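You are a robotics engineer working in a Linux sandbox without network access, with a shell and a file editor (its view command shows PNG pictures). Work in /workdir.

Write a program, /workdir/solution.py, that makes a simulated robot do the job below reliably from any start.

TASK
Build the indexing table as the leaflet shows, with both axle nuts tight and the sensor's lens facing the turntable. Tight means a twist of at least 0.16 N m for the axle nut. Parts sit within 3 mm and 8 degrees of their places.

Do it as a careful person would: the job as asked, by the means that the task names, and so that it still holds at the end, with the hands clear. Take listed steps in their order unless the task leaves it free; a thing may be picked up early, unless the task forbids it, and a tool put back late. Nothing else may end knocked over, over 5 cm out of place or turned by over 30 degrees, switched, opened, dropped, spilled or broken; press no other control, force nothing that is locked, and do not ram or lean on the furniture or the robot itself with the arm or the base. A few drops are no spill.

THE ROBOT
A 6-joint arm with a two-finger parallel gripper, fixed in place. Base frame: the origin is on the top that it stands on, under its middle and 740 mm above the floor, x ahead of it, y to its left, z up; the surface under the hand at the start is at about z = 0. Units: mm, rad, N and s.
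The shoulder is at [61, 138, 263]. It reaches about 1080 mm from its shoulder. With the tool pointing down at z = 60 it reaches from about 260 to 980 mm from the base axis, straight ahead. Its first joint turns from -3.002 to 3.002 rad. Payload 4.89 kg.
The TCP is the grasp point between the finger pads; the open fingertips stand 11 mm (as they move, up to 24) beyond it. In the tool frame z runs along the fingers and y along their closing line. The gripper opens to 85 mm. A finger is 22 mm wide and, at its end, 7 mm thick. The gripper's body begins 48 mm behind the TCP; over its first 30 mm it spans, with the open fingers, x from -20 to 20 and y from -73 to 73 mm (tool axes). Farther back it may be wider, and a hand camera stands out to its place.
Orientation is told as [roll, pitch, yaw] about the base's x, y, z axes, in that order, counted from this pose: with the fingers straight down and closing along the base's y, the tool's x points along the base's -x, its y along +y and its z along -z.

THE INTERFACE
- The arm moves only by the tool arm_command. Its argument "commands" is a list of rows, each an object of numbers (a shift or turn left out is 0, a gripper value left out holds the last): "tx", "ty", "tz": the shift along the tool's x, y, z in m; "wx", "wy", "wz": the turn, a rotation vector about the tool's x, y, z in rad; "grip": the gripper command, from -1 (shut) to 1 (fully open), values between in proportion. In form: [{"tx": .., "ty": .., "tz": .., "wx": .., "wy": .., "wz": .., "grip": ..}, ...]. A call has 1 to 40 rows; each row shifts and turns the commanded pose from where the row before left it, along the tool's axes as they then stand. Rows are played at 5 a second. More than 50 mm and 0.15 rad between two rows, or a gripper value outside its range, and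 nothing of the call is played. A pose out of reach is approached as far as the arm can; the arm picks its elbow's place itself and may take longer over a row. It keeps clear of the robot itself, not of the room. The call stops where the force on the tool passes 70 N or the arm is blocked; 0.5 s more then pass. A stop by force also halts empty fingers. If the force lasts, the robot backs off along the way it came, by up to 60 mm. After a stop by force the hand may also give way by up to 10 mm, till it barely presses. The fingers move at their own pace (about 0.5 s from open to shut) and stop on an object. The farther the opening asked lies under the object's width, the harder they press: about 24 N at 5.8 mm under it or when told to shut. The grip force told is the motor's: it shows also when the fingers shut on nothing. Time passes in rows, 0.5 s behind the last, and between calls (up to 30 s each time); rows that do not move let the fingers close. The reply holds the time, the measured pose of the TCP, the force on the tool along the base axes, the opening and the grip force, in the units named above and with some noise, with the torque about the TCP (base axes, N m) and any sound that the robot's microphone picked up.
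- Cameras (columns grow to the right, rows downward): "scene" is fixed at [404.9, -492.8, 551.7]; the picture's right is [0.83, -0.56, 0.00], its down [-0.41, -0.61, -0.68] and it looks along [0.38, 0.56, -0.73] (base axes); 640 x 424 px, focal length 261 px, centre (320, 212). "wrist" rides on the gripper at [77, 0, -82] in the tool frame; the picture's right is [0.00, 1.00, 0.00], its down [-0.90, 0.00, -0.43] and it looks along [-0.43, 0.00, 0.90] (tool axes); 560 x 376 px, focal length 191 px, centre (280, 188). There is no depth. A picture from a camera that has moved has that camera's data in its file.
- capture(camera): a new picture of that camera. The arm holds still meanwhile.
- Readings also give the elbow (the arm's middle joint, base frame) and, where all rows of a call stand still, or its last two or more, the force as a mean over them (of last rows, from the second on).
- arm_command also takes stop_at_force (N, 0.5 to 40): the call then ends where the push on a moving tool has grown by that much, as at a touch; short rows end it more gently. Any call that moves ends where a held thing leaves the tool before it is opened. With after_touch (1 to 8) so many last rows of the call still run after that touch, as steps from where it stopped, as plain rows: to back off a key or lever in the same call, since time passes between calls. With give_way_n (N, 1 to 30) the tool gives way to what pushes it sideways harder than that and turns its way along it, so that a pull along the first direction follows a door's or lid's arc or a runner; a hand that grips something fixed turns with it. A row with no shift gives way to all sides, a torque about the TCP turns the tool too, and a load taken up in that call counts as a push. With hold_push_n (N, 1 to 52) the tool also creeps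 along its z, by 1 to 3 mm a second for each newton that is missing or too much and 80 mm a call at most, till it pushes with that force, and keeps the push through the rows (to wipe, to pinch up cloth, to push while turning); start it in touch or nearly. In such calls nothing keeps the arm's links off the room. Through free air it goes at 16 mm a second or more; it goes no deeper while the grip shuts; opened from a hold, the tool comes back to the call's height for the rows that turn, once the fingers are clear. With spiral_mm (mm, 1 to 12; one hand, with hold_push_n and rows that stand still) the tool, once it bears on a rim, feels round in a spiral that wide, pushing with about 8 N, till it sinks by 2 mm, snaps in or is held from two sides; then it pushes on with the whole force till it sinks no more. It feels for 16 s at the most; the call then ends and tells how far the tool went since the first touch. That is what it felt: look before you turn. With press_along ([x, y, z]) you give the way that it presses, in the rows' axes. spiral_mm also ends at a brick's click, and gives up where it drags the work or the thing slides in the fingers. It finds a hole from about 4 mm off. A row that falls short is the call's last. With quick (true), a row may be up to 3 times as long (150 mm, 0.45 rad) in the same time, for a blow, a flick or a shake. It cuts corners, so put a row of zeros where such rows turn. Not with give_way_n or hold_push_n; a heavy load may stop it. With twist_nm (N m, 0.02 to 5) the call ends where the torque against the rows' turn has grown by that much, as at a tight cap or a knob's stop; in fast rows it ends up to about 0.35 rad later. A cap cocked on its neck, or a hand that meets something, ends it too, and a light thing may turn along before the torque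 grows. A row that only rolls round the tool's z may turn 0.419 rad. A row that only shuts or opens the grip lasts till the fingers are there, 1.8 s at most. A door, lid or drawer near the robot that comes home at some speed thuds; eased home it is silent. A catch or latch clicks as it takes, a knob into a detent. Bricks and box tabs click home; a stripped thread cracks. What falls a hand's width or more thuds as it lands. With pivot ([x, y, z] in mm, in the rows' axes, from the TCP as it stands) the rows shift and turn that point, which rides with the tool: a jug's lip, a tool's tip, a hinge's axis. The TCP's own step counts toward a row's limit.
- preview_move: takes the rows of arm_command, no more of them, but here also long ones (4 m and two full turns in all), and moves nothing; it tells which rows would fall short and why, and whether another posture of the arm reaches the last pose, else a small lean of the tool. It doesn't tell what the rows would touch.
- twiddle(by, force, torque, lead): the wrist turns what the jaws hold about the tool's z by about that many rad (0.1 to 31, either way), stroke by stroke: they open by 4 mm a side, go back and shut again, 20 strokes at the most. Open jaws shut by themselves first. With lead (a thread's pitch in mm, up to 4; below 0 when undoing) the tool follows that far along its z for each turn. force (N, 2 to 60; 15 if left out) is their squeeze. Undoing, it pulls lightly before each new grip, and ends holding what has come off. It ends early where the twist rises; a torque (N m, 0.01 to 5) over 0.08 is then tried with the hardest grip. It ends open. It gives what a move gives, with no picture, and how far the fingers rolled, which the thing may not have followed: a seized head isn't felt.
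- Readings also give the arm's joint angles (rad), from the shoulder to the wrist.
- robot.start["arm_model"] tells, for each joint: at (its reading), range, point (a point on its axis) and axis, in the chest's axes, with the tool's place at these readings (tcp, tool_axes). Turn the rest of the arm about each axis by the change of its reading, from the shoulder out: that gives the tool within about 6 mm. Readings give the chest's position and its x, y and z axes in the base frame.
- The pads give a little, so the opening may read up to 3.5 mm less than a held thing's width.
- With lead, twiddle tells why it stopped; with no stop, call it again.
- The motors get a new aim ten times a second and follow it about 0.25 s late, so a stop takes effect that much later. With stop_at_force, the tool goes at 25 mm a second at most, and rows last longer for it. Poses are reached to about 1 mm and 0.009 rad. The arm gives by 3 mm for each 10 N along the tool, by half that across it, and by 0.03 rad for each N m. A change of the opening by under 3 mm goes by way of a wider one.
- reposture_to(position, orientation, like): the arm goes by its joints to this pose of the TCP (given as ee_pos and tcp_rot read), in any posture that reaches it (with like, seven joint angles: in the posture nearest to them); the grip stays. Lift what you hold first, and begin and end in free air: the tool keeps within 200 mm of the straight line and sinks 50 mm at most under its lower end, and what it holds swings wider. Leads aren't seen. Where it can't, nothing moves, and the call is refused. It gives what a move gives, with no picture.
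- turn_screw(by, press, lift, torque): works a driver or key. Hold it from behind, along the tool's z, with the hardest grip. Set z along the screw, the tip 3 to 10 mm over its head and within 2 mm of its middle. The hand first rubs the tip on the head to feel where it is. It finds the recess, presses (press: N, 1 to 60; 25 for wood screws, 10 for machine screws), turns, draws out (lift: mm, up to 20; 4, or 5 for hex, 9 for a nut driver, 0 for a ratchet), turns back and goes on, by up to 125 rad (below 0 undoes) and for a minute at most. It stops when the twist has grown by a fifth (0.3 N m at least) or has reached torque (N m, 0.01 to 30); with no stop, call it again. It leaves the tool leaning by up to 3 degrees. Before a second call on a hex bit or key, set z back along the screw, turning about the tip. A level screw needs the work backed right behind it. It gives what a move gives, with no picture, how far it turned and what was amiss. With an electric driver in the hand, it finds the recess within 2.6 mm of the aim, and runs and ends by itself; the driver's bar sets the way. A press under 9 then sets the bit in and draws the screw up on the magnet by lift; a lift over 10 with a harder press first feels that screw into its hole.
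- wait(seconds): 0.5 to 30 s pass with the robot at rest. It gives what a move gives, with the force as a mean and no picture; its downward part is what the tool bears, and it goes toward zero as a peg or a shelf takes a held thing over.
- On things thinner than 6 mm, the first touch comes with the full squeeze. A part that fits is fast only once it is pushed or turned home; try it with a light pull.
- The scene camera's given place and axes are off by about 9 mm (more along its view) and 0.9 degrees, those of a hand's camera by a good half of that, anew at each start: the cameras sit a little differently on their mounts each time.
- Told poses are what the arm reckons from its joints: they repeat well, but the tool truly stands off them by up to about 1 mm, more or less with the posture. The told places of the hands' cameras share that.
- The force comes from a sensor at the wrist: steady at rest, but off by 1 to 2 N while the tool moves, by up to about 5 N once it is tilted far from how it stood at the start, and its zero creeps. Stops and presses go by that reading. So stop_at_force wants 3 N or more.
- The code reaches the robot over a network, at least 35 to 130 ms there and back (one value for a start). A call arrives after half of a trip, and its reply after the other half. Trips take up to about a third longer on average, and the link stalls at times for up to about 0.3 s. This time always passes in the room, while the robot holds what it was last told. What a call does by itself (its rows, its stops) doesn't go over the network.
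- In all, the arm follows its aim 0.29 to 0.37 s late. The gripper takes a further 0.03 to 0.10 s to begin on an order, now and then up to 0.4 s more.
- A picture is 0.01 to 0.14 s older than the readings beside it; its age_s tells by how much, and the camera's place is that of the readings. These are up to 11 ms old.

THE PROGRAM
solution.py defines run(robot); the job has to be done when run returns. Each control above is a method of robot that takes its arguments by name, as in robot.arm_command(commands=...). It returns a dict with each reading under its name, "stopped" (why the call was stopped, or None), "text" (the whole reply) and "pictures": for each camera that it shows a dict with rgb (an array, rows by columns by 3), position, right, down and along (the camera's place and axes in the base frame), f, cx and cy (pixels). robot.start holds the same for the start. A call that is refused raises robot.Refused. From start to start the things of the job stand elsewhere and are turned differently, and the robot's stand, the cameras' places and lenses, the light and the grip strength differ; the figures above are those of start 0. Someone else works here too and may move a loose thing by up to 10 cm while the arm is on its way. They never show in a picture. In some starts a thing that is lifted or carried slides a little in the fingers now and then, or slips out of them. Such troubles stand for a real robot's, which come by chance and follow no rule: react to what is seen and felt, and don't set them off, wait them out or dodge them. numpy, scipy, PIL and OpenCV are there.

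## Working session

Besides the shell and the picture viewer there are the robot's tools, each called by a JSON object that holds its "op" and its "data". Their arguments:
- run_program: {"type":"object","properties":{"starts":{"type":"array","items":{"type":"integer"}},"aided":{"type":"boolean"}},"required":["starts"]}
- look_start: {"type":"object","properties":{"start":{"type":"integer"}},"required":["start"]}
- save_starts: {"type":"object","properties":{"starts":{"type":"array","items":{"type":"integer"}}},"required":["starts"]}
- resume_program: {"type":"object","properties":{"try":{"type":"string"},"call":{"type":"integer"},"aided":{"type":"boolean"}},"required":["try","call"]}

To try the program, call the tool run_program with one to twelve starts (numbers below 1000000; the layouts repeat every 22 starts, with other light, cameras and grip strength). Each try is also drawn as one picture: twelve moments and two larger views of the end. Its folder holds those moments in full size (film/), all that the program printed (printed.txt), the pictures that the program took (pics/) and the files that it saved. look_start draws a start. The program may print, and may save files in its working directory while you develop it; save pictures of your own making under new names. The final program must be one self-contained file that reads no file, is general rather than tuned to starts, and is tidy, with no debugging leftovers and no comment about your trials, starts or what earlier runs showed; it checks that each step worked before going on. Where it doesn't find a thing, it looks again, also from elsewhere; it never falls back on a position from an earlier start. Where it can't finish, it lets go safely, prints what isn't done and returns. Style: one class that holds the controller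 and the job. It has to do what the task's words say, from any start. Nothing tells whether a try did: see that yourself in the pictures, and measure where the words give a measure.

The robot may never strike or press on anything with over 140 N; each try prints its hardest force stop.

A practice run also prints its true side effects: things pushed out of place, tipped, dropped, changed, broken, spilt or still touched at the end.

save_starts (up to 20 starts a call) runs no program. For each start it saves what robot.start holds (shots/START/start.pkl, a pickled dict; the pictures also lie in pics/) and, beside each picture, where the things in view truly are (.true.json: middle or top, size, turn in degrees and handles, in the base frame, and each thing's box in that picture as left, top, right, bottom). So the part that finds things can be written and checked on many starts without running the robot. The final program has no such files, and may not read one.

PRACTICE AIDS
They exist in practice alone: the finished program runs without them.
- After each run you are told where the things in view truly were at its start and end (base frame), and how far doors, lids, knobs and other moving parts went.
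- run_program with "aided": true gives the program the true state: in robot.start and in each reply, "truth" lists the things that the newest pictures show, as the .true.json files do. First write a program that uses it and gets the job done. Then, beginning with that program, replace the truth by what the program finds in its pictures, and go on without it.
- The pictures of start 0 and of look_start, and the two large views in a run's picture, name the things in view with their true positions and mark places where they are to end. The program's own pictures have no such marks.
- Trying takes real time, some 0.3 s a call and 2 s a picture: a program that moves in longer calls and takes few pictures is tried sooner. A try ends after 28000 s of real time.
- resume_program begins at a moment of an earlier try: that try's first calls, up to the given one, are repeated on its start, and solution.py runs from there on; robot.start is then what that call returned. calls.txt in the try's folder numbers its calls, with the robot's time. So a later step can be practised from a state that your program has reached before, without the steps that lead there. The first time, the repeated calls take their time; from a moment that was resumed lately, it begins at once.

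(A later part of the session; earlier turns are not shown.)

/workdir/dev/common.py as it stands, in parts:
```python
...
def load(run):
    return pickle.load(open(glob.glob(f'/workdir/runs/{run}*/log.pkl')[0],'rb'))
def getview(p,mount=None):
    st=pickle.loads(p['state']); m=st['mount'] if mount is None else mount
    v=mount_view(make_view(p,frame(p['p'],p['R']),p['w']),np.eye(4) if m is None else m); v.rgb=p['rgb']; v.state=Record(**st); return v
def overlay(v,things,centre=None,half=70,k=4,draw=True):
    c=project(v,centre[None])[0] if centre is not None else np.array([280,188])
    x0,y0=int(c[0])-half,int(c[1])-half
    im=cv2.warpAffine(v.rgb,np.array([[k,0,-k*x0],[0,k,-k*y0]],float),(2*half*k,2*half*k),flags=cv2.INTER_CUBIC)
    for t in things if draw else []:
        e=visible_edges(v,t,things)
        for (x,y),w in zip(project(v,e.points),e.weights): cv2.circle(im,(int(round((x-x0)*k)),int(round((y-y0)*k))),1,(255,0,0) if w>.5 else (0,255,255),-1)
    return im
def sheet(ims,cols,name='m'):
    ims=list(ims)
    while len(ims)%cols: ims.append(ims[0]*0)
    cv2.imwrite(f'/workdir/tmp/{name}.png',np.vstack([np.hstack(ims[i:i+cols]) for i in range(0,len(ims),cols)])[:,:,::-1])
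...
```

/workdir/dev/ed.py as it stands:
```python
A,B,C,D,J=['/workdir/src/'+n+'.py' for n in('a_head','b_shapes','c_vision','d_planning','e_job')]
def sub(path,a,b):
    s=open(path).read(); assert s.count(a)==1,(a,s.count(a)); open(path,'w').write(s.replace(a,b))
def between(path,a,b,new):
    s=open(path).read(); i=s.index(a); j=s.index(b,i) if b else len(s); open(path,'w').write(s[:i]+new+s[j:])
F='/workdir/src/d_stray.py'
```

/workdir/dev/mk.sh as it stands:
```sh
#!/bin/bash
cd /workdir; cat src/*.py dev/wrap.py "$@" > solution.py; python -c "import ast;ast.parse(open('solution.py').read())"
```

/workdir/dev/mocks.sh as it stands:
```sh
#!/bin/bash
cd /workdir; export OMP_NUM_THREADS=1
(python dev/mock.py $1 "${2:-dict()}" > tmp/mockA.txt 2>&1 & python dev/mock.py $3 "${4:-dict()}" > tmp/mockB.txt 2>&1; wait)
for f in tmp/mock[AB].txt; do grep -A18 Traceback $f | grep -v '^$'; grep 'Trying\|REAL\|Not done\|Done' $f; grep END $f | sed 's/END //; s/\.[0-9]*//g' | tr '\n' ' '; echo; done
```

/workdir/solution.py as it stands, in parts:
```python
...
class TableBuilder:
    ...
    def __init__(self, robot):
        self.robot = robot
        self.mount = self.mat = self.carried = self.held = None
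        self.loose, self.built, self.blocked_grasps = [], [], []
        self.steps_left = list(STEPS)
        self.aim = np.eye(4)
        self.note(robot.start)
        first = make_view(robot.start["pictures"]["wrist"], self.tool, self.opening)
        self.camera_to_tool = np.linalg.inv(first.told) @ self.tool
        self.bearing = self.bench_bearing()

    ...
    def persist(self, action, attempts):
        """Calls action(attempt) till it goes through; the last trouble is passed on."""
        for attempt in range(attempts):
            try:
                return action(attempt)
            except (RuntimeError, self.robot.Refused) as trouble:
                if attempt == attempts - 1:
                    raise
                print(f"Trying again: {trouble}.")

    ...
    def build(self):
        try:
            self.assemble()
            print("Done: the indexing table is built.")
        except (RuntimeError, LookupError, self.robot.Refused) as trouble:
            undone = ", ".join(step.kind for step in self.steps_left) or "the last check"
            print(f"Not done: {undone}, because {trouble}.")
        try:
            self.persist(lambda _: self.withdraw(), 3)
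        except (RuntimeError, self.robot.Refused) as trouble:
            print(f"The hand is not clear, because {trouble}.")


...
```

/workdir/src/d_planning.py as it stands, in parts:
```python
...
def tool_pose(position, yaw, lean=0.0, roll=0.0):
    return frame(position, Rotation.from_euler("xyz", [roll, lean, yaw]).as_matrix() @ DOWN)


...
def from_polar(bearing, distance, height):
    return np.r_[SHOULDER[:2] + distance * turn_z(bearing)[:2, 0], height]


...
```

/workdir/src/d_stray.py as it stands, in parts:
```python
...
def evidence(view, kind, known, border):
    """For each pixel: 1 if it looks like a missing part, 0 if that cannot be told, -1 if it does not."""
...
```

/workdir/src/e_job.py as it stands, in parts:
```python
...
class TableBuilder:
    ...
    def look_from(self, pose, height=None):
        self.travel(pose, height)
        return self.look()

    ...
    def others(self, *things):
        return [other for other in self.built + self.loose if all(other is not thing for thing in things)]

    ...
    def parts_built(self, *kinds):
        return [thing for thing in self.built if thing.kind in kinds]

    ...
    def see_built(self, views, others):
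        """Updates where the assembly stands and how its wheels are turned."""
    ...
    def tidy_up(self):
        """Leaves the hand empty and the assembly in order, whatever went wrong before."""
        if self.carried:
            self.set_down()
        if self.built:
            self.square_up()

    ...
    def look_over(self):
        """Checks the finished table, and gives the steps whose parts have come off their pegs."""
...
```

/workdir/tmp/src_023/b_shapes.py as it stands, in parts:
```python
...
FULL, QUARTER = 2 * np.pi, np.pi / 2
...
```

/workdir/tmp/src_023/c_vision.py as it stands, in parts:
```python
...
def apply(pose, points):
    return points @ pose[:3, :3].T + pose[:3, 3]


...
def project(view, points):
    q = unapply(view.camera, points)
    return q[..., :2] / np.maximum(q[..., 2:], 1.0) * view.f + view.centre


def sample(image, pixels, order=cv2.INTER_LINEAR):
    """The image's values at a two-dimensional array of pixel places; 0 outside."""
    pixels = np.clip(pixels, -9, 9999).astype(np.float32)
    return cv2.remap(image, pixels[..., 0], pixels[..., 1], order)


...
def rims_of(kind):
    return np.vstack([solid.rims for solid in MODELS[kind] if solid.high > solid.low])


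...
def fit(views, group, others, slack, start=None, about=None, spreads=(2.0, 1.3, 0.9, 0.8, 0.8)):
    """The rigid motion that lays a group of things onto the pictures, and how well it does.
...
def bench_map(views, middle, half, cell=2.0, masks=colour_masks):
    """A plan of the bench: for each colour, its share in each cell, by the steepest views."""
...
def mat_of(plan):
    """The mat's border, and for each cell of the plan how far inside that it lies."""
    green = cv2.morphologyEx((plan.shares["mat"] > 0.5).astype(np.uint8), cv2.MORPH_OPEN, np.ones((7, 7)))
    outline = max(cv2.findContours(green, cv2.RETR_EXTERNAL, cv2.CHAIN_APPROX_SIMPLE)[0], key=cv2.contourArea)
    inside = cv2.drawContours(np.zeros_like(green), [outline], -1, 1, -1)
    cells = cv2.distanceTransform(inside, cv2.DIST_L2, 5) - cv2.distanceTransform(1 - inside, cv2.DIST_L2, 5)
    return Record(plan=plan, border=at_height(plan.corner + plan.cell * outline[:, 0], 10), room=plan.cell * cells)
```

```bash
cd /workdir && cat > /tmp/lo.py <<'E'
exec(open('/workdir/dev/common.py').read())
ims=[]
for r in('026_start47','026_start48'):
    L=[p for p in load(r) if 'look_over' in p['name'] and 'look_from' in p['name']][:4]
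    for p in L:
        v=getview(p); B=v.state.built; tt=[t for t in B if t.kind=='turntable'][0]
        ims.append(overlay(v,[t for t in B if t.kind in('nest','sensor')],tt.pose[:3,3],110,2))
        c=evidence(v,'nest',[],np.array([[-900,-900,0],[900,-900,0],[900,900,0],[-900,900,0]])*.2+tt.pose[:3,3])
        out=[]
        for t in B:
            if t.kind in('nest','sensor'):
                f=fit([v],[t],[o for o in B if o is not t],(1,1,1,0,0,0))
                a=np.arange(24)*FULL/24; P=apply(t.pose,np.c_[np.cos(a)*15,np.sin(a)*15,0*a+12])
                out.append((round(float(f.quality),2),round(float(sample(c,project(v,P)[None]).mean()),2)))
        print(out)
sheet(ims,4)
E
python /tmp/lo.py; grep -A14 '^#380 ' runs/026_start48/printed.txt | cut -c1-190; grep -B22 '^#380 ' runs/026_start48/printed.txt | cut -c1-190
```

```text
[(0.24, 0.88), (0.58, 1.0), (0.47, 1.0), (0.74, 1.0), (0.73, -1.0)]
[(0.49, 1.0), (0.48, 0.75), (0.52, 1.0), (0.69, 1.0), (0.49, -0.8)]
[(0.39, 1.0), (0.48, 1.0), (0.72, 1.0), (0.75, -1.0), (0.24, -1.0)]
[(0.49, 1.0), (0.56, 1.0), (0.67, 1.0), (0.56, -0.76), (0.15, -1.0)]
[(0.55, 0.98), (0.72, 1.0), (0.62, 1.0), (0.8, 1.0), (0.83, -1.0)]
[(0.74, 1.0), (0.65, 0.84), (0.78, 1.0), (0.77, 1.0), (0.59, -0.69)]
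[(0.67, 1.0), (0.6, 1.0), (0.76, 1.0), (0.87, -1.0), (0.23, -1.0)]
[(0.72, 1.0), (0.77, 1.0), (0.75, 1.0), (0.56, -0.74), (0.21, -0.99)]
#380 t951 follow<pick<fit_part n4  p[361.2, 436.7, 68.7] r[0.002, 0.0, 0.633] F[0.0, -0.7, -1.2] M0.02 w64.0 g0.0 
#381 t954 pick<fit_part<<lambda> n12 {'stop_at_force': 7.0} p[361.2, 436.8, 23.4] r[0.002, 0.0, 0.633] F[0.1, -0.3, -0.3] M0.01 w64.0 g0.0 
#382 PIC 104 look<pick<fit_part
    FIT pick nest q0.47 n203 [361.58 436.57 -0.37 y23.0 t0.0] d[-0.02  0.01  0.06] dy0.0 TRUE [419.00 403.00 0.00 y139.0 t0.0] 0
    FIT pick nest q0.04 n102 [361.58 436.57 -0.37 y23.0 t0.0] d[-0.02  0.01  0.06] dy0.0 TRUE [419.00 403.00 0.00 y139.0 t0.0] 0
Trying again: the nest is not between the fingers.
#383 t957 follow<travel<pick n8  p[362.1, 436.5, 124.6] r[0.002, 0.0, 0.633] F[1.0, -1.2, -1.2] M0.03 w64.0 g0.1 
#384 t958 grip<pick<fit_part n2  p[362.1, 436.5, 124.7] r[0.002, 0.0, 0.633] F[0.5, -0.7, -0.7] M0.03 w64.0 g0.2 
#385 PIC 105 look<pick<fit_part
    FIT pick nest q0.06 n101 [365.39 443.12 -0.43 y23.0 t0.0] d[ 3.79  6.56 -0.  ] dy0.0 TRUE [419.00 403.00 0.00 y139.0 t0.0] 0
    DETECT [('nest', '[419.71 403.60 -0.67 y-0.0 t0.0]')]
Trying again: the nest is no longer where it was.
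#386 t961 follow<travel<pick n8  p[419.5, 403.2, 124.6] r[-0.002, 0.003, 0.113] F[0.1, -0.8, -0.1] M0.03 w64.0 g0.1 
#387 t962 grip<pick<fit_part n2  p[419.5, 403.2, 124.6] r[-0.002, 0.003, 0.113] F[0.4, -0.4, -0.5] M0.03 w64.0 g0.1 
#388 PIC 106 look<pick<fit_part
#367 t914 follow<travel<look_from n7  p[164.1, 313.0, 240.9] r[0.007, 0.602, 1.25] F[-0.3, 0.8, -1.1] M0.1 w84.8 g0.1 
#368 PIC 98 look<look_from<overview
    FIT see_built base q0.71 n1452 [218.57 498.02 -0.67 y87.3 t0.0] d[ 0.1   0.63 -0.02] dy0.0 TRUE [218.00 497.00 0.00 y87.0 t0.0] 0
    FIT see_built drive wheel q0.87 n120 [222.80 587.81 21.33 y87.3 t0.0] d[ 0.03 -0.11 -0.  ] dy-0.1 TRUE [221.40 587.62 22.00 y87.0 t0.0] 0
    FIT see_built star wheel q0.00 n0 [218.10 488.03 28.33 y86.8 t0.0] d[0. 0. 0.] dy0.0 TRUE [217.00 487.00 29.00 y177.0 t0.0] 0
    FIT see_built hand wheel q0.72 n56 [222.81 587.95 55.33 y-2.8 t0.0] d[0.04 0.03 0.  ] dy-0.1 TRUE [222.00 588.00 56.00 y-93.0 t0.0] 0
    FIT see_built turntable q0.66 n838 [218.06 488.02 55.33 y-4.4 t0.0] d[-0.05 -0.01 -0.  ] dy-0.2 TRUE [217.00 487.00 56.00 y86.0 t0.0] 0
    DETECT [('nest', '[361.16 437.29 -0.67 y0.0 t0.0]')]
#369 t920 follow<travel<look_from n17  p[360.8, 437.0, 143.2] r[0.0, -0.007, -0.533] F[0.1, -0.5, -1.0] M0.03 w84.8 g0.0 
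#370 PIC 99 look<look_from<inspect
#371 t924 follow<travel<look_from n15  p[360.7, 437.5, 143.7] r[0.005, 0.101, 0.969] F[-0.3, -0.7, -0.7] M0.02 w84.8 g0.0 
#372 PIC 100 look<look_from<inspect
#373 t926 follow<travel<look_from n7  p[417.8, 519.3, 143.6] r[0.002, 0.499, 0.969] F[0.2, -0.7, -1.1] M0.01 w84.8 g0.1 
#374 PIC 101 look<look_from<inspect
#375 t930 follow<travel<look_from n16  p[361.1, 437.6, 143.1] r[0.003, 0.003, 2.466] F[0.1, -0.4, -0.9] M0.02 w84.8 g0.0 
#376 PIC 102 look<look_from<inspect
    FIT inspect nest q0.92 n400 [361.57 436.70 -0.43 y23.0 t0.0] d[ 0.41 -0.58  0.24] dy23.0 TRUE [361.00 437.00 0.00 y144.0 t0.0] 0
      axis [0. 0. 1.]
#377 t948 follow<travel<pick n18  p[361.1, 437.5, 125.6] r[0.002, 0.0, 0.633] F[1.0, -0.8, -0.4] M0.01 w84.8 g0.0 
#378 t949 grip<pick<fit_part n2  p[361.1, 437.5, 125.5] r[0.002, 0.0, 0.633] F[0.9, -0.8, -0.6] M0.02 w64.0 g0.0 
#379 PIC 103 look<pick<fit_part
    FIT pick nest q0.88 n101 [361.60 436.56 -0.43 y23.0 t0.0] d[ 0.03 -0.14  0.  ] dy0.0 TRUE [361.00 437.00 0.00 y144.0 t0.0] 0
#380 t951 follow<pick<fit_part n4  p[361.2, 436.7, 68.7] r[0.002, 0.0, 0.633] F[0.0, -0.7, -1.2] M0.02 w64.0 g0.0 
```

View /workdir/tmp/m.png

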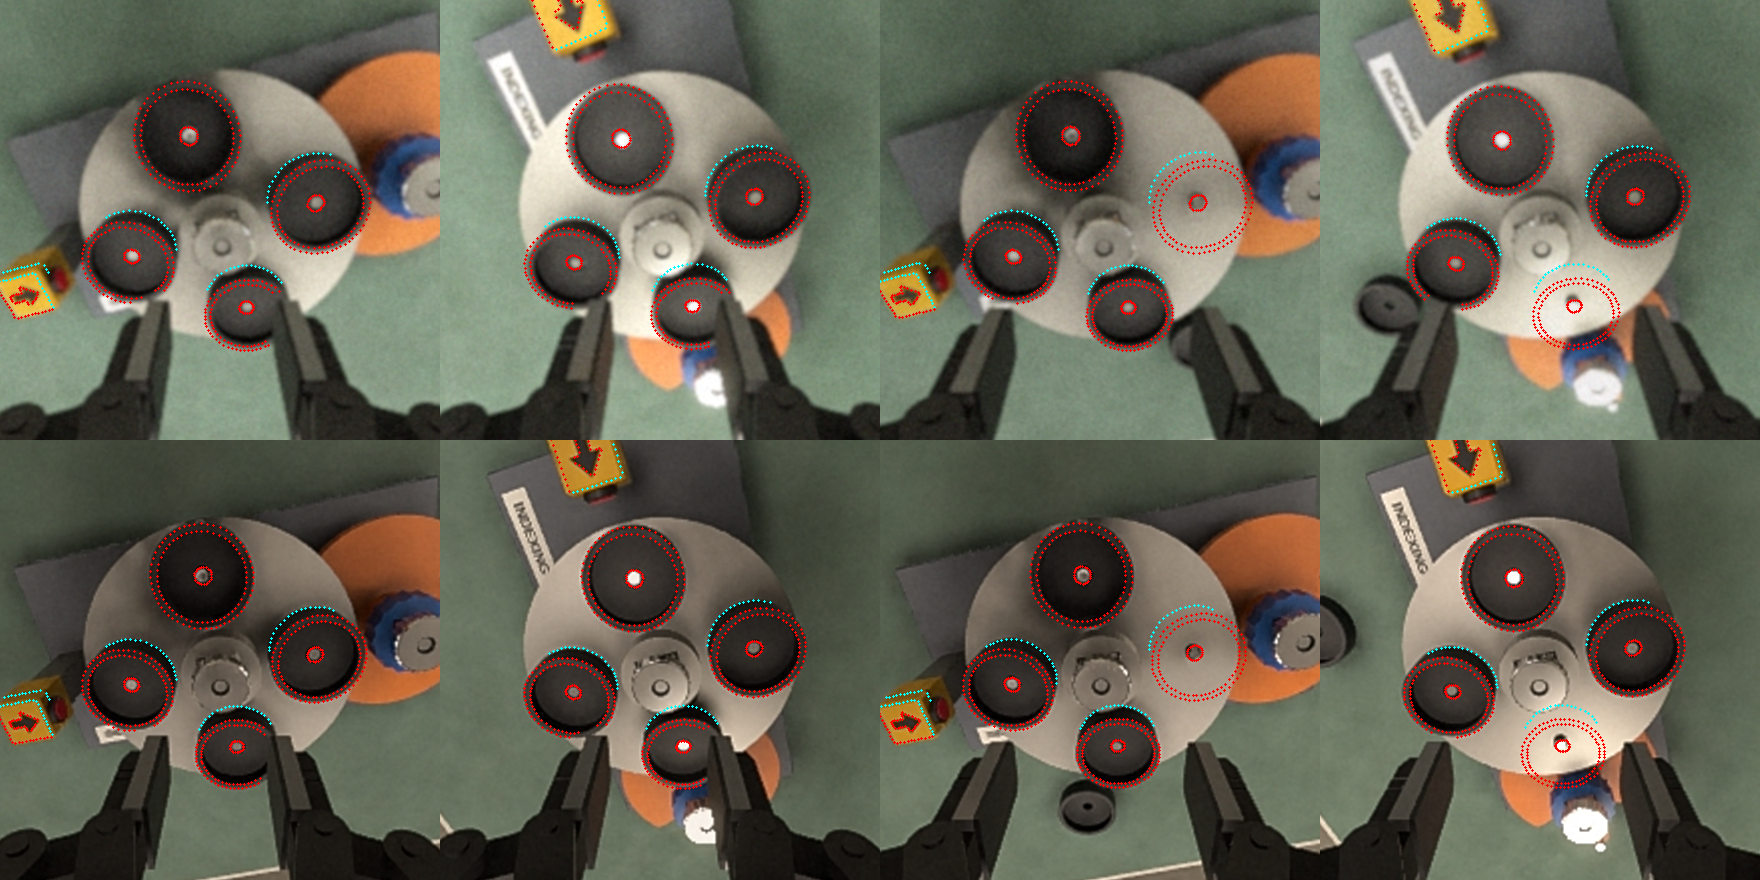

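```bash
cd /workdir && cat > /tmp/e.py <<'E'
exec(open('/workdir/dev/ed.py').read())
between(J,'''    def look_over(self):''','''    # ---- the whole job''','''    def look_over(self):
        """Checks the finished table, and gives the steps whose parts have come off their pegs."""
        def shows(view, thing):
            body = project(view, apply(thing.pose, 0.7 * rims_of(thing.kind)))
            colour = sample(evidence(view, thing.kind, [], self.mat.border), body[None]).mean()
            return fit([view], [thing], self.others(thing), (1, 1, 1, 0, 0, 0)).quality + 0.15 * colour > 0.35

        self.tidy_up()
        over = [*self.parts_built("turntable")[0].pose[:2, 3], 170]
        views = [self.look_from(tool_pose(over, self.bearing + yaw)) for yaw in (-1.5, 0)]
        self.see_built(views, [])
        gone = [thing for thing in self.parts_built("nest", "sensor") if not any(shows(view, thing) for view in views)]
        self.built = self.others(*gone, *self.loose)
        return [thing.step for thing in gone]

''')
E
grep -q 'def shows' src/e_job.py || python /tmp/e.py
cat > /tmp/lo.py <<'E'
exec(open('/workdir/dev/common.py').read())
for r in('026_start47','026_start48'):
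    A=load(r); L=[p for p in A if 'look_over' in p['name'] and 'look_from' in p['name']]
    st=getview(L[0]).state
    mat=mat_of(bench_map([getview(q,st.mount) for q in A[:10]],from_polar(st.bearing,520,0),600))
    for p in L:
        v=getview(p); B=v.state.built; out=[]
        for t in B:
            if t.kind in('nest','sensor'):
                f=fit([v],[t],[o for o in B if o is not t],(1,1,1,0,0,0))
                c=sample(evidence(v,t.kind,[],mat.border),project(v,apply(t.pose,.7*rims_of(t.kind)))[None]).mean()
                out.append((t.kind[0],round(float(c),2),round(float(f.quality+.15*c),2)))
        print(out)
E
python /tmp/lo.py
```

```text
[('n', 0.94, 0.38), ('n', 1.0, 0.73), ('n', 1.0, 0.62), ('n', 1.0, 0.89), ('s', 0.43, 0.79)]
[('n', 1.0, 0.64), ('n', 0.82, 0.61), ('n', 1.0, 0.67), ('n', 1.0, 0.84), ('s', 0.98, 0.64)]
[('n', 1.0, 0.54), ('n', 1.0, 0.63), ('n', 0.99, 0.87), ('s', 0.43, 0.81), ('n', -1.0, 0.09)]
[('n', 1.0, 0.64), ('n', 1.0, 0.71), ('n', 1.0, 0.82), ('s', 0.98, 0.71), ('n', -0.99, 0.01)]
[('n', 1.0, 0.55), ('n', 1.0, 0.59), ('n', 0.99, 0.79), ('s', 0.37, 0.8), ('n', 1.0, 0.7)]
[('n', 1.0, 0.69), ('n', 1.0, 0.66), ('n', 1.0, 0.86), ('s', 0.96, 0.63), ('n', 1.0, 0.67)]
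[('n', 0.96, 0.69), ('n', 1.0, 0.87), ('n', 1.0, 0.77), ('n', 1.0, 0.95), ('s', 0.37, 0.88)]
[('n', 1.0, 0.89), ('n', 0.86, 0.78), ('n', 1.0, 0.93), ('n', 1.0, 0.92), ('s', 0.96, 0.73)]
[('n', 0.99, 0.81), ('n', 1.0, 0.75), ('n', 1.0, 0.91), ('s', 0.41, 0.93), ('n', -1.0, 0.08)]
[('n', 1.0, 0.87), ('n', 1.0, 0.92), ('n', 1.0, 0.9), ('s', 0.95, 0.7), ('n', -0.99, 0.06)]
[('n', 1.0, 0.81), ('n', 1.0, 0.8), ('n', 1.0, 0.92), ('s', 0.43, 0.94), ('n', 1.0, 0.85)]
[('n', 1.0, 0.87), ('n', 1.0, 0.92), ('n', 1.0, 0.92), ('s', 0.96, 0.7), ('n', 0.99, 0.79)]
```

```bash
cd /workdir && cat src/*.py > solution.py && cp -r src tmp/src_027 && python - <<'E'
import ast,re,collections
s=open('/workdir/solution.py').read(); t=ast.parse(s)
loads=collections.Counter([n.id for n in ast.walk(t) if isinstance(n,ast.Name) and isinstance(n.ctx,ast.Load)]+[n.attr for n in ast.walk(t) if isinstance(n,ast.Attribute) and isinstance(n.ctx,ast.Load)])
for n in ast.walk(t):
    if isinstance(n,ast.FunctionDef):
        if not loads[n.name] and n.name not in('run','__init__'): print('unused fn',n.name)
        L={m.id for m in ast.walk(n) if isinstance(m,ast.Name) and isinstance(m.ctx,ast.Load)}
        for m in ast.walk(n):
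            if isinstance(m,ast.Name) and isinstance(m.ctx,ast.Store) and m.id not in L and m.id!='_': print('unused local',n.name,m.id)
        for a in n.args.args:
            if a.arg not in L and a.arg!='self': print('unused arg',n.name,a.arg)
    if isinstance(n,ast.Call) and getattr(n.func,'id','')=='Record':
        for k in n.keywords:
            if not loads[k.arg]: print('unused field',k.arg)
for n in t.body:
    if isinstance(n,ast.Assign):
        for m in ast.walk(n):
            if isinstance(m,ast.Name) and isinstance(m.ctx,ast.Store) and not loads[m.id]: print('unused global',m.id)
print([ (i+1) for i,l in enumerate(s.split('\n')) if len(l)>120 or l!=l.rstrip()], len(s.split('\n')), s.count('\n\n\n\n'))
E
grep -n 'print(\|open(\|truth\|pickle\|trial\| start [0-9]' solution.py; grep -n '#' solution.py; grep -n -B3 '^# ---' solution.py | head -40
```

```text
[] 1475 0
1414:        print(f"An axle nut is tight, with a twist of {torque:.2f} N m.")
1441:                print(f"Trying again: {trouble}.")
1463:            print("Done: the indexing table is built.")
1466:            print(f"Not done: {undone}, because {trouble}.")
1470:            print(f"The hand is not clear, because {trouble}.")
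16:# ---------------------------------------------------------------- part models
17:# A footprint is a function (x, y) -> signed distance, negative inside.
134:# ------------------------------------------------------------------- geometry
194:# --------------------------------------------------------------------- vision
196:FAINT = 2.5  # the gradient below which an edge is lost in the grain
595:# -------------------------------------------------------- reach and clearance
598:SHOULDER = np.array([60.0, 0.0, 263.0])  # on the first joint's axis
731:# ----------------------------------------------------- parts that have fallen
839:# -------------------------------------------------------------------- the job
859:HEADROOM = 61.0     # how far the TCP keeps over things on its way
860:SURE = 0.5          # the share of a model's edges that a picture has to bear out
861:TOUCH = 7.0         # the force that ends a guarded move
862:THREAD_START = 7.0  # how far over its seat a nut rests before it is turned
864:TIGHT = 0.16        # N m
865:SEATED = 2.3        # how far over its seat a part may seem to be
883:    # ---- moving
950:        if not self.play(rows) and self.opening < opening - 3:  # a stop halts the fingers as they open
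956:    # ---- looking
1065:            if yaw:  # it may not stand out from what it lies on
1134:    # ---- planning
1169:        if thing.kind == "sensor":  # the fingers keep off the lens where they can
1199:    # ---- handling
1431:    # ---- the whole job
13-from scipy.spatial.transform import Rotation
14-
15-
16:# ---------------------------------------------------------------- part models
--
131-
132-REVERSIBLE = ("long spacer", "short spacer", "hand wheel")
133-
134:# ------------------------------------------------------------------- geometry
--
191-    return (points - pose[:3, 3]) @ pose[:3, :3]
192-
193-
194:# --------------------------------------------------------------------- vision
--
592-    return Record(plan=plan, border=at_height(plan.corner + plan.cell * outline[:, 0], 10), room=plan.cell * cells)
593-
594-
595:# -------------------------------------------------------- reach and clearance
--
728-    return np.min(apart + [distance_to(points, ROBOT_STAND)], axis=0)
729-
730-
731:# ----------------------------------------------------- parts that have fallen
--
836-    return best_fit(pose @ placed(0, 0, 0, turn) for turn in np.arange(0, part.period + 0.01, 5 / part.outer))
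837-
838-
839:# -------------------------------------------------------------------- the job
```

```bash
cd /workdir && cat > /tmp/e.py <<'E'
exec(open('/workdir/dev/ed.py').read())
sub(J,'''        self.robot = robot
''','''        self.robot = robot
        self.troubles = (RuntimeError, ValueError, robot.Refused)
''')
sub(J,'''            except (RuntimeError, self.robot.Refused) as trouble:
                if attempt''','''            except self.troubles as trouble:
                if attempt''')
sub(J,"except (RuntimeError, LookupError, self.robot.Refused) as trouble:","except (LookupError, *self.troubles) as trouble:")
sub(J,"except (RuntimeError, self.robot.Refused) as trouble:","except self.troubles as trouble:")
sub(B,'''REVERSIBLE = ("long spacer", "short spacer", "hand wheel")
''','''REVERSIBLE = ("long spacer", "short spacer", "hand wheel")

''')
E
python /tmp/e.py && dev/mk.sh && dev/mocks.sh 3 "{}" 8 "{}" | cut -c1-120; cat src/*.py > solution.py; rm -r tmp/src_027; cp -r src tmp/src_027; python -c "import solution"; rm -rf __pycache__; tail -5 solution.py; md5sum solution.py
```

```text
Done: the indexing table is built.
REAL 42.08363175392151 calls 296
base [-0 0 0 y-0 t0] short spacer [90 0 12 y137 t0] long spacer [-9 0 12 y-33 t0] drive wheel [90 -0 22 y-0 t0] star whe
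Done: the indexing table is built.
REAL 44.48505091667175 calls 279
base [0 0 0 y0 t0] short spacer [90 0 12 y12 t0] long spacer [-9 0 12 y158 t0] drive wheel [90 -0 22 y-0 t0] star wheel 
            print(f"The hand is not clear, because {trouble}.")


def run(robot):
    TableBuilder(robot).build()
80019e748c4792eedfdcc09526ef6981  solution.py
```

{"op": "run_program", "data": {"starts": [200,201,202,203,204,205,206,207,208,209,210]}}

```text
start 200: the program ran to its end; ended at 863 s after 326 calls; force stops 0; side effects: none; picture: runs/027_start200/film.png
truly, at the start (base frame, mm): indexer base middle [205.0, 480.0, 45.0], turned 90.0 degrees; short spacer middle [318.0, 869.0, 5.0], turned 31.0 degrees; long spacer middle [357.0, 540.0, 9.0], turned -87.0 degrees; drive wheel middle [49.0, 822.0, 24.0], turned 14.0 degrees; star wheel middle [331.0, 251.0, 23.0], turned 121.0 degrees; turntable middle [129.0, 208.0, 10.0], turned 109.0 degrees; hand wheel middle [194.0, 727.0, 7.0], turned -96.0 degrees; workpiece nest middle [408.0, 443.0, 8.0], turned -4.0 degrees; workpiece nest middle [69.0, 362.0, 8.0], turned 51.0 degrees; workpiece nest middle [366.0, 375.0, 8.0], turned -95.0 degrees; workpiece nest middle [405.0, 670.0, 8.0], turned 114.0 degrees; optical sensor middle [67.0, 513.0, 14.0], turned 64.0 degrees; axle nut middle [244.0, 790.0, 7.0], turned -20.0 degrees; axle nut middle [345.0, 790.0, 7.0], turned 157.0 degrees; leaflet middle [-100.0, 433.0, 133.0], turned 92.0 degrees
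truly, at the end (base frame, mm): indexer base middle [205.0, 480.0, 45.0], turned 90.0 degrees; drive wheel middle [205.0, 582.0, 46.0], turned 90.0 degrees; turntable middle [205.0, 471.0, 66.0], turned 90.0 degrees; hand wheel middle [205.0, 571.0, 63.0], turned -90.0 degrees; workpiece nest middle [205.0, 421.0, 70.0], turned 41.0 degrees; workpiece nest middle [205.0, 521.0, 70.0], turned 52.0 degrees; workpiece nest middle [255.0, 471.0, 70.0], turned -94.0 degrees; workpiece nest middle [155.0, 471.0, 70.0], turned 84.0 degrees; optical sensor middle [205.0, 370.0, 76.0], turned 90.0 degrees; axle nut middle [205.0, 470.0, 84.0], turned -32.0 degrees; axle nut middle [205.0, 570.0, 78.0], turned 108.0 degrees; leaflet middle [-100.0, 433.0, 133.0], turned 92.0 degrees
An axle nut is tight, with a twist of 0.26 N m.
An axle nut is tight, with a twist of 0.28 N m.
Done: the indexing table is built.

start 201: the program ran to its end; ended at 847 s after 326 calls; force stops 1, the hardest at 70 N; side effects: none; picture: runs/027_start201/film.png
truly, at the start (base frame, mm): indexer base middle [191.0, 489.0, 45.0], turned 91.0 degrees; short spacer middle [300.0, 318.0, 5.0], turned -163.0 degrees; long spacer middle [358.0, 631.0, 9.0], turned 41.0 degrees; drive wheel middle [72.0, 755.0, 24.0], turned 96.0 degrees; star wheel middle [358.0, 189.0, 23.0], turned 108.0 degrees; turntable middle [140.0, 235.0, 10.0], turned 106.0 degrees; hand wheel middle [189.0, 904.0, 7.0], turned -73.0 degrees; workpiece nest middle [366.0, 457.0, 8.0], turned -110.0 degrees; workpiece nest middle [309.0, 719.0, 8.0], turned 12.0 degrees; workpiece nest middle [186.0, 701.0, 8.0], turned 158.0 degrees; workpiece nest middle [375.0, 309.0, 8.0], turned 172.0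 degrees; optical sensor middle [59.0, 550.0, 14.0], turned 112.0 degrees; axle nut middle [330.0, 919.0, 7.0], turned -78.0 degrees; axle nut middle [442.0, 786.0, 7.0], turned 99.0 degrees
truly, at the end (base frame, mm): indexer base middle [190.0, 489.0, 45.0], turned 91.0 degrees; drive wheel middle [188.0, 590.0, 46.0], turned 91.0 degrees; turntable middle [190.0, 479.0, 66.0], turned 90.0 degrees; hand wheel middle [188.0, 579.0, 63.0], turned -89.0 degrees; workpiece nest middle [240.0, 479.0, 70.0], turned -109.0 degrees; workpiece nest middle [140.0, 479.0, 70.0], turned -48.0 degrees; workpiece nest middle [190.0, 529.0, 70.0], turned 173.0 degrees; workpiece nest middle [190.0, 429.0, 70.0], turned -158.0 degrees; optical sensor middle [193.0, 379.0, 76.0], turned 91.0 degrees; axle nut middle [189.0, 579.0, 78.0], turned -76.0 degrees; axle nut middle [191.0, 479.0, 84.0], turned -15.0 degrees; leaflet middle [-109.0, 383.0, 133.0], turned 93.0 degrees
An axle nut is tight, with a twist of 0.22 N m.
An axle nut is tight, with a twist of 0.26 N m.
Done: the indexing table is built.

start 202: the program ran to its end; ended at 885 s after 324 calls; force stops 0; side effects: none; picture: runs/027_start202/film.png
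truly, at the start (base frame, mm): indexer base middle [218.0, 498.0, 45.0], turned 87.0 degrees; short spacer middle [416.0, 687.0, 5.0], turned -168.0 degrees; long spacer middle [249.0, 668.0, 9.0], turned -32.0 degrees; drive wheel middle [119.0, 835.0, 24.0], turned 16.0 degrees; star wheel middle [335.0, 219.0, 23.0], turned 101.0 degrees; turntable middle [129.0, 226.0, 10.0], turned 111.0 degrees; hand wheel middle [326.0, 775.0, 7.0], turned -142.0 degrees; workpiece nest middle [402.0, 447.0, 8.0], turned -99.0 degrees; workpiece nest middle [351.0, 542.0, 8.0], turned -168.0 degrees; workpiece nest middle [101.0, 687.0, 8.0], turned -179.0 degrees; workpiece nest middle [431.0, 527.0, 8.0], turned -141.0 degrees; optical sensor middle [65.0, 445.0, 14.0], turned -86.0 degrees; axle nut middle [289.0, 892.0, 7.0], turned -8.0 degrees; axle nut middle [339.0, 611.0, 7.0], turned 40.0 degrees
truly, at the end (base frame, mm): indexer base middle [217.0, 498.0, 45.0], turned 87.0 degrees; drive wheel middle [222.0, 599.0, 46.0], turned 89.0 degrees; turntable middle [217.0, 487.0, 66.0], turned 88.0 degrees; hand wheel middle [221.0, 588.0, 63.0], turned -91.0 degrees; workpiece nest middle [215.0, 438.0, 70.0], turned -85.0 degrees; workpiece nest middle [267.0, 486.0, 70.0], turned 175.0 degrees; workpiece nest middle [219.0, 537.0, 70.0], turned 177.0 degrees; workpiece nest middle [168.0, 489.0, 70.0], turned -128.0 degrees; optical sensor middle [212.0, 387.0, 76.0], turned 87.0 degrees; axle nut middle [221.0, 587.0, 78.0], turned 0.0 degrees; axle nut middle [217.0, 488.0, 84.0], turned 136.0 degrees; leaflet middle [-80.0, 503.0, 133.0], turned 90.0 degrees
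An axle nut is tight, with a twist of 0.21 N m.
An axle nut is tight, with a twist of 0.22 N m.
Done: the indexing table is built.

start 203: the program ran to its end; ended at 1002 s after 392 calls; force stops 0; side effects: none; picture: runs/027_start203/film.png
truly, at the start (base frame, mm): indexer base middle [104.0, 528.0, 45.0], turned -96.0 degrees; short spacer middle [323.0, 503.0, 5.0], turned -16.0 degrees; long spacer middle [156.0, 883.0, 9.0], turned 100.0 degrees; drive wheel middle [30.0, 856.0, 24.0], turned 172.0 degrees; star wheel middle [245.0, 193.0, 23.0], turned 117.0 degrees; turntable middle [19.0, 231.0, 10.0], turned 102.0 degrees; hand wheel middle [187.0, 741.0, 7.0], turned 1.0 degrees; workpiece nest middle [189.0, 321.0, 8.0], turned -170.0 degrees; workpiece nest middle [-39.0, 537.0, 8.0], turned -49.0 degrees; workpiece nest middle [247.0, 478.0, 8.0], turned -82.0 degrees; workpiece nest middle [302.0, 690.0, 8.0], turned -48.0 degrees; optical sensor middle [78.0, 744.0, 14.0], turned -42.0 degrees; axle nut middle [252.0, 590.0, 7.0], turned -43.0 degrees; axle nut middle [249.0, 756.0, 7.0], turned -174.0 degrees; leaflet middle [-196.0, 432.0, 133.0], turned 92.0 degrees
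truly, at the end (base frame, mm): indexer base middle [104.0, 527.0, 45.0], turned -96.0 degrees; drive wheel middle [93.0, 426.0, 46.0], turned -97.0 degrees; turntable middle [105.0, 537.0, 66.0], turned 83.0 degrees; hand wheel middle [95.0, 437.0, 63.0], turned 83.0 degrees; workpiece nest middle [55.0, 543.0, 70.0], turned 169.0 degrees; workpiece nest middle [99.0, 487.0, 70.0], turned 27.0 degrees; workpiece nest middle [154.0, 532.0, 70.0], turned -89.0 degrees; workpiece nest middle [110.0, 587.0, 70.0], turned -11.0 degrees; optical sensor middle [115.0, 636.0, 76.0], turned -96.0 degrees; axle nut middle [105.0, 537.0, 84.0], turned -21.0 degrees; axle nut middle [95.0, 438.0, 78.0], turned 163.0 degrees; leaflet middle [-196.0, 432.0, 133.0], turned 92.0 degrees
An axle nut is tight, with a twist of 0.20 N m.
An axle nut is tight, with a twist of 0.18 N m.
Trying again: the nest has slipped out of the fingers.
Done: the indexing table is built.

start 204: the program ran to its end; ended at 889 s after 333 calls; force stops 0; side effects: none; picture: runs/027_start204/film.png
truly, at the start (base frame, mm): indexer base middle [89.0, 480.0, 45.0], turned 90.0 degrees; short spacer middle [-64.0, 586.0, 5.0], turned -5.0 degrees; long spacer middle [276.0, 788.0, 9.0], turned -179.0 degrees; drive wheel middle [66.0, 699.0, 24.0], turned 6.0 degrees; star wheel middle [242.0, 183.0, 23.0], turned 129.0 degrees; turntable middle [8.0, 198.0, 10.0], turned 92.0 degrees; hand wheel middle [220.0, 824.0, 7.0], turned -44.0 degrees; workpiece nest middle [238.0, 359.0, 8.0], turned 126.0 degrees; workpiece nest middle [302.0, 474.0, 8.0], turned 56.0 degrees; workpiece nest middle [274.0, 650.0, 8.0], turned -155.0 degrees; workpiece nest middle [286.0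, 571.0, 8.0], turned -111.0 degrees; optical sensor middle [-43.0, 447.0, 14.0], turned 141.0 degrees; axle nut middle [182.0, 703.0, 7.0], turned -44.0 degrees; axle nut middle [-38.0, 703.0, 7.0], turned 5.0 degrees
truly, at the end (base frame, mm): indexer base middle [88.0, 479.0, 45.0], turned 90.0 degrees; drive wheel middle [88.0, 581.0, 46.0], turned 90.0 degrees; turntable middle [89.0, 470.0, 66.0], turned 90.0 degrees; hand wheel middle [89.0, 569.0, 63.0], turned 0.0 degrees; workpiece nest middle [139.0, 470.0, 70.0], turned 126.0 degrees; workpiece nest middle [88.0, 420.0, 70.0], turned 86.0 degrees; workpiece nest middle [39.0, 470.0, 70.0], turned 145.0 degrees; workpiece nest middle [89.0, 520.0, 70.0], turned -96.0 degrees; optical sensor middle [88.0, 370.0, 76.0], turned 90.0 degrees; axle nut middle [88.0, 469.0, 84.0], turned -38.0 degrees; axle nut middle [88.0, 569.0, 78.0], turned -8.0 degrees; leaflet middle [-202.0, 481.0, 133.0], turned 91.0 degrees
An axle nut is tight, with a twist of 0.21 N m.
An axle nut is tight, with a twist of 0.21 N m.
Done: the indexing table is built.

start 205: the program ran to its end; ended at 26 s after 12 calls; force stops 0; side effects: none; picture: runs/027_start205/film.png
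truly, at the start (base frame, mm): indexer base middle [480.0, 95.0, 45.0], turned 0.0 degrees; short spacer middle [769.0, -28.0, 5.0], turned -129.0 degrees; long spacer middle [677.0, 237.0, 9.0], turned 50.0 degrees; drive wheel middle [815.0, 110.0, 24.0], turned -30.0 degrees; star wheel middle [218.0, -37.0, 23.0], turned -11.0 degrees; turntable middle [230.0, 160.0, 10.0], turned 25.0 degrees; hand wheel middle [762.0, -92.0, 7.0], turned -38.0 degrees; workpiece nest middle [590.0, -33.0, 8.0], turned -167.0 degrees; workpiece nest middle [425.0, -56.0, 8.0], turned 64.0 degrees; workpiece nest middle [506.0, -42.0, 8.0], turned 4.0 degrees; workpiece nest middle [517.0, -117.0, 8.0], turned -36.0 degrees; optical sensor middle [662.0, 144.0, 14.0], turned -154.0 degrees; axle nut middle [825.0, -11.0, 7.0], turned -12.0 degrees; axle nut middle [664.0, -17.0, 7.0], turned 6.0 degrees
truly, at the end (base frame, mm): indexer base middle [480.0, 95.0, 45.0], turned 0.0 degrees; short spacer middle [769.0, -28.0, 5.0], turned -129.0 degrees; long spacer middle [677.0, 237.0, 9.0], turned 50.0 degrees; drive wheel middle [815.0, 110.0, 24.0], turned -30.0 degrees; star wheel middle [218.0, -37.0, 23.0], turned -11.0 degrees; turntable middle [230.0, 160.0, 10.0], turned 25.0 degrees; hand wheel middle [762.0, -92.0, 7.0], turned -38.0 degrees; workpiece nest middle [590.0, -33.0, 8.0], turned -167.0 degrees; workpiece nest middle [425.0, -56.0, 8.0], turned 64.0 degrees; workpiece nest middle [506.0, -42.0, 8.0], turned 4.0 degrees; workpiece nest middle [517.0, -117.0, 8.0], turned -36.0 degrees; optical sensor middle [662.0, 144.0, 14.0], turned -154.0 degrees; axle nut middle [825.0, -11.0, 7.0], turned -12.0 degrees; axle nut middle [664.0, -17.0, 7.0],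 turned 6.0 degrees; leaflet middle [553.0, 395.0, 133.0], turned 3.0 degrees
Trying again: the arm did not get to its goal.
Trying again: the arm did not get to its goal.
Not done: long spacer, short spacer, drive wheel, star wheel, hand wheel, turntable, nut, nut, nest, nest, nest, nest, sensor, because the arm did not get to its goal.
Trying again: the arm did not get to its goal.
Trying again: the arm did not get to its goal.
The hand is not clear, because the arm did not get to its goal.

start 206: the program ran to its end; ended at 861 s after 320 calls; force stops 0; side effects: none; picture: runs/027_start206/film.png
truly, at the start (base frame, mm): indexer base middle [205.0, 480.0, 45.0], turned 90.0 degrees; short spacer middle [397.0, 708.0, 5.0], turned 102.0 degrees; long spacer middle [365.0, 637.0, 9.0], turned -112.0 degrees; drive wheel middle [122.0, 752.0, 24.0], turned 1.0 degrees; star wheel middle [354.0, 198.0, 23.0], turned 119.0 degrees; turntable middle [151.0, 189.0, 10.0], turned 97.0 degrees; hand wheel middle [387.0, 866.0, 7.0], turned -67.0 degrees; workpiece nest middle [384.0, 329.0, 8.0], turned 79.0 degrees; workpiece nest middle [342.0, 444.0, 8.0], turned 117.0 degrees; workpiece nest middle [346.0, 534.0, 8.0], turned 159.0 degrees; workpiece nest middle [315.0, 702.0, 8.0], turned 144.0 degrees; optical sensor middle [92.0, 388.0, 14.0], turned 46.0 degrees; axle nut middle [98.0, 595.0, 7.0], turned 179.0 degrees; axle nut middle [421.0, 465.0, 7.0], turned 150.0 degrees; leaflet middle [-99.0, 478.0, 133.0], turned 96.0 degrees
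truly, at the end (base frame, mm): indexer base middle [205.0, 480.0, 45.0], turned 90.0 degrees; drive wheel middle [205.0, 581.0, 46.0], turned 90.0 degrees; turntable middle [205.0, 470.0, 66.0], turned 91.0 degrees; hand wheel middle [205.0, 570.0, 63.0], turned -90.0 degrees; workpiece nest middle [205.0, 420.0, 70.0], turned 110.0 degrees; workpiece nest middle [255.0, 471.0, 70.0], turned 117.0 degrees; workpiece nest middle [204.0, 520.0, 70.0], turned 160.0 degrees; workpiece nest middle [155.0, 469.0, 70.0], turned 72.0 degrees; optical sensor middle [205.0, 369.0, 76.0], turned 90.0 degrees; axle nut middle [205.0, 470.0, 84.0], turned -131.0 degrees; axle nut middle [205.0, 570.0, 78.0], turned -157.0 degrees; leaflet middle [-99.0, 478.0, 133.0], turned 96.0 degrees
Trying again: the star wheel is not between the fingers.
Trying again: the star wheel is no longer where it was.
An axle nut is tight, with a twist of 0.24 N m.
An axle nut is tight, with a twist of 0.21 N m.
Done: the indexing table is built.

start 207: the program ran to its end; ended at 906 s after 345 calls; force stops 0; side effects: none; picture: runs/027_start207/film.png
truly, at the start (base frame, mm): indexer base middle [191.0, 477.0, 45.0], turned 89.0 degrees; short spacer middle [301.0, 469.0, 5.0], turned -66.0 degrees; long spacer middle [117.0, 670.0, 9.0], turned -35.0 degrees; drive wheel middle [137.0, 863.0, 24.0], turned 33.0 degrees; star wheel middle [334.0, 233.0, 23.0], turned 127.0 degrees; turntable middle [145.0, 191.0, 10.0], turned 98.0 degrees; hand wheel middle [321.0, 800.0, 7.0], turned 13.0 degrees; workpiece nest middle [437.0, 461.0, 8.0], turned 105.0 degrees; workpiece nest middle [338.0, 370.0, 8.0], turned 76.0 degrees; workpiece nest middle [257.0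, 729.0, 8.0], turned -81.0 degrees; workpiece nest middle [416.0, 627.0, 8.0], turned 178.0 degrees; optical sensor middle [42.0, 507.0, 14.0], turned -24.0 degrees; axle nut middle [313.0, 647.0, 7.0], turned 74.0 degrees; axle nut middle [186.0, 664.0, 7.0], turned -164.0 degrees; leaflet middle [-101.0, 467.0, 133.0], turned 89.0 degrees
truly, at the end (base frame, mm): indexer base middle [190.0, 477.0, 45.0], turned 89.0 degrees; drive wheel middle [192.0, 579.0, 46.0], turned 88.0 degrees; turntable middle [189.0, 467.0, 66.0], turned 89.0 degrees; hand wheel middle [191.0, 567.0, 63.0], turned -1.0 degrees; workpiece nest middle [188.0, 417.0, 70.0], turned -9.0 degrees; workpiece nest middle [240.0, 466.0, 70.0], turned 75.0 degrees; workpiece nest middle [190.0, 517.0, 70.0], turned -67.0 degrees; workpiece nest middle [139.0, 468.0, 70.0], turned 177.0 degrees; optical sensor middle [188.0, 367.0, 76.0], turned 88.0 degrees; axle nut middle [190.0, 467.0, 84.0], turned 75.0 degrees; axle nut middle [191.0, 567.0, 78.0], turned -162.0 degrees; leaflet middle [-101.0, 467.0, 133.0], turned 89.0 degrees
An axle nut is tight, with a twist of 0.30 N m.
An axle nut is tight, with a twist of 0.28 N m.
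Done: the indexing table is built.

start 208: the program ran to its end; ended at 907 s after 352 calls; force stops 0; side effects: none; picture: runs/027_start208/film.png
truly, at the start (base frame, mm): indexer base middle [503.0, -136.0, 45.0], turned -4.0 degrees; short spacer middle [545.0, 17.0, 5.0], turned 128.0 degrees; long spacer middle [529.0, -260.0, 9.0], turned -78.0 degrees; drive wheel middle [839.0, -34.0, 24.0], turned 53.0 degrees; star wheel middle [241.0, -219.0, 23.0], turned 4.0 degrees; turntable middle [248.0, -23.0, 10.0], turned 14.0 degrees; hand wheel middle [840.0, -214.0, 7.0], turned -20.0 degrees; workpiece nest middle [205.0, -340.0, 8.0], turned 91.0 degrees; workpiece nest middle [627.0, -264.0, 8.0], turned -20.0 degrees; workpiece nest middle [626.0, 52.0, 8.0], turned -30.0 degrees; workpiece nest middle [384.0, 0.0, 8.0], turned 177.0 degrees; optical sensor middle [703.0, 39.0, 14.0], turned -12.0 degrees; axle nut middle [462.0, -291.0, 7.0], turned -49.0 degrees; axle nut middle [658.0, -332.0, 7.0], turned 79.0 degrees; leaflet middle [405.0, 208.0, 133.0], turned 2.0 degrees
truly, at the end (base frame, mm): indexer base middle [503.0, -135.0, 45.0], turned -4.0 degrees; drive wheel middle [604.0, -143.0, 46.0], turned -5.0 degrees; star wheel middle [493.0, -134.0, 52.0], turned 86.0 degrees; turntable middle [493.0, -134.0, 66.0], turned -5.0 degrees; hand wheel middle [592.0, -142.0, 63.0], turned -5.0 degrees; workpiece nest middle [443.0, -130.0, 70.0], turned 163.0 degrees; workpiece nest middle [543.0, -139.0, 70.0], turned -10.0 degrees; workpiece nest middle [489.0, -184.0, 70.0], turned -94.0 degrees; workpiece nest middle [497.0, -84.0, 70.0], turned 158.0 degrees; optical sensor middle [393.0, -127.0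, 76.0], turned -4.0 degrees; axle nut middle [493.0, -135.0, 84.0], turned -38.0 degrees; axle nut middle [593.0, -142.0, 78.0], turned 135.0 degrees; leaflet middle [405.0, 208.0, 133.0], turned 2.0 degrees
Trying again: the turntable has slipped out of the fingers.
An axle nut is tight, with a twist of 0.29 N m.
An axle nut is tight, with a twist of 0.30 N m.
Done: the indexing table is built.

start 209: the program ran to its end; ended at 897 s after 325 calls; force stops 0; side effects: none; picture: runs/027_start209/film.png
truly, at the start (base frame, mm): indexer base middle [172.0, 485.0, 45.0], turned 91.0 degrees; short spacer middle [301.0, 521.0, 5.0], turned -172.0 degrees; long spacer middle [72.0, 636.0, 9.0], turned 97.0 degrees; drive wheel middle [204.0, 757.0, 24.0], turned -177.0 degrees; star wheel middle [365.0, 253.0, 23.0], turned 101.0 degrees; turntable middle [120.0, 214.0, 10.0], turned 98.0 degrees; hand wheel middle [231.0, 877.0, 7.0], turned 30.0 degrees; workpiece nest middle [419.0, 392.0, 8.0], turned 179.0 degrees; workpiece nest middle [320.0, 598.0, 8.0], turned -149.0 degrees; workpiece nest middle [332.0, 457.0, 8.0], turned 113.0 degrees; workpiece nest middle [395.0, 726.0, 8.0], turned 156.0 degrees; optical sensor middle [52.0, 522.0, 14.0], turned 131.0 degrees; axle nut middle [152.0, 863.0, 7.0], turned -143.0 degrees; axle nut middle [327.0, 696.0, 7.0], turned -144.0 degrees; leaflet middle [-103.0, 504.0, 133.0], turned 95.0 degrees
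truly, at the end (base frame, mm): indexer base middle [172.0, 485.0, 45.0], turned 91.0 degrees; drive wheel middle [171.0, 586.0, 46.0], turned 91.0 degrees; turntable middle [171.0, 474.0, 66.0], turned 91.0 degrees; hand wheel middle [171.0, 574.0, 63.0], turned 1.0 degrees; workpiece nest middle [172.0, 424.0, 70.0], turned -120.0 degrees; workpiece nest middle [221.0, 475.0, 70.0], turned -178.0 degrees; workpiece nest middle [170.0, 524.0, 70.0], turned -129.0 degrees; workpiece nest middle [122.0, 474.0, 70.0], turned 130.0 degrees; optical sensor middle [172.0, 375.0, 76.0], turned 90.0 degrees; axle nut middle [171.0, 575.0, 78.0], turned -155.0 degrees; axle nut middle [172.0, 475.0, 84.0], turned -142.0 degrees; leaflet middle [-103.0, 504.0, 133.0], turned 95.0 degrees
An axle nut is tight, with a twist of 0.26 N m.
An axle nut is tight, with a twist of 0.26 N m.
Trying again: the nest is not between the fingers.
Trying again: the nest is no longer where it was.
Done: the indexing table is built.

start 210: the program ran to its end; ended at 846 s after 324 calls; force stops 0; side effects: none; picture: runs/027_start210/film.png
truly, at the start (base frame, mm): indexer base middle [480.0, 95.0, 45.0], turned 0.0 degrees; short spacer middle [727.0, -37.0, 5.0], turned -50.0 degrees; long spacer middle [711.0, -98.0, 9.0], turned 173.0 degrees; drive wheel middle [773.0, 126.0, 24.0], turned 11.0 degrees; star wheel middle [229.0, -24.0, 23.0], turned 7.0 degrees; turntable middle [232.0, 158.0, 10.0], turned 10.0 degrees; hand wheel middle [657.0, -44.0, 7.0], turned -178.0 degrees; workpiece nest middle [398.0, -42.0, 8.0], turned 30.0 degrees; workpiece nest middle [289.0, -137.0, 8.0], turned -106.0 degrees; workpiece nest middle [505.0, -110.0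, 8.0], turned 142.0 degrees; workpiece nest middle [505.0, 239.0, 8.0], turned -103.0 degrees; optical sensor middle [430.0, 204.0, 14.0], turned 75.0 degrees; axle nut middle [649.0, 30.0, 7.0], turned 142.0 degrees; axle nut middle [505.0, -36.0, 7.0], turned 149.0 degrees
truly, at the end (base frame, mm): indexer base middle [480.0, 95.0, 45.0], turned 0.0 degrees; drive wheel middle [581.0, 95.0, 46.0], turned 0.0 degrees; star wheel middle [470.0, 95.0, 52.0], turned 0.0 degrees; turntable middle [470.0, 95.0, 66.0], turned 1.0 degrees; hand wheel middle [570.0, 94.0, 63.0], turned -180.0 degrees; workpiece nest middle [468.0, 145.0, 70.0], turned 15.0 degrees; workpiece nest middle [419.0, 94.0, 70.0], turned -180.0 degrees; workpiece nest middle [470.0, 45.0, 70.0], turned 130.0 degrees; workpiece nest middle [519.0, 96.0, 70.0], turned -116.0 degrees; optical sensor middle [370.0, 95.0, 76.0], turned 0.0 degrees; axle nut middle [570.0, 95.0, 78.0], turned 164.0 degrees; axle nut middle [470.0, 95.0, 84.0], turned -178.0 degrees; leaflet middle [479.0, 394.0, 133.0], turned 1.0 degrees
An axle nut is tight, with a twist of 0.26 N m.
An axle nut is tight, with a twist of 0.21 N m.
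Trying again: the nest needs another grip.
Done: the indexing table is built.
```

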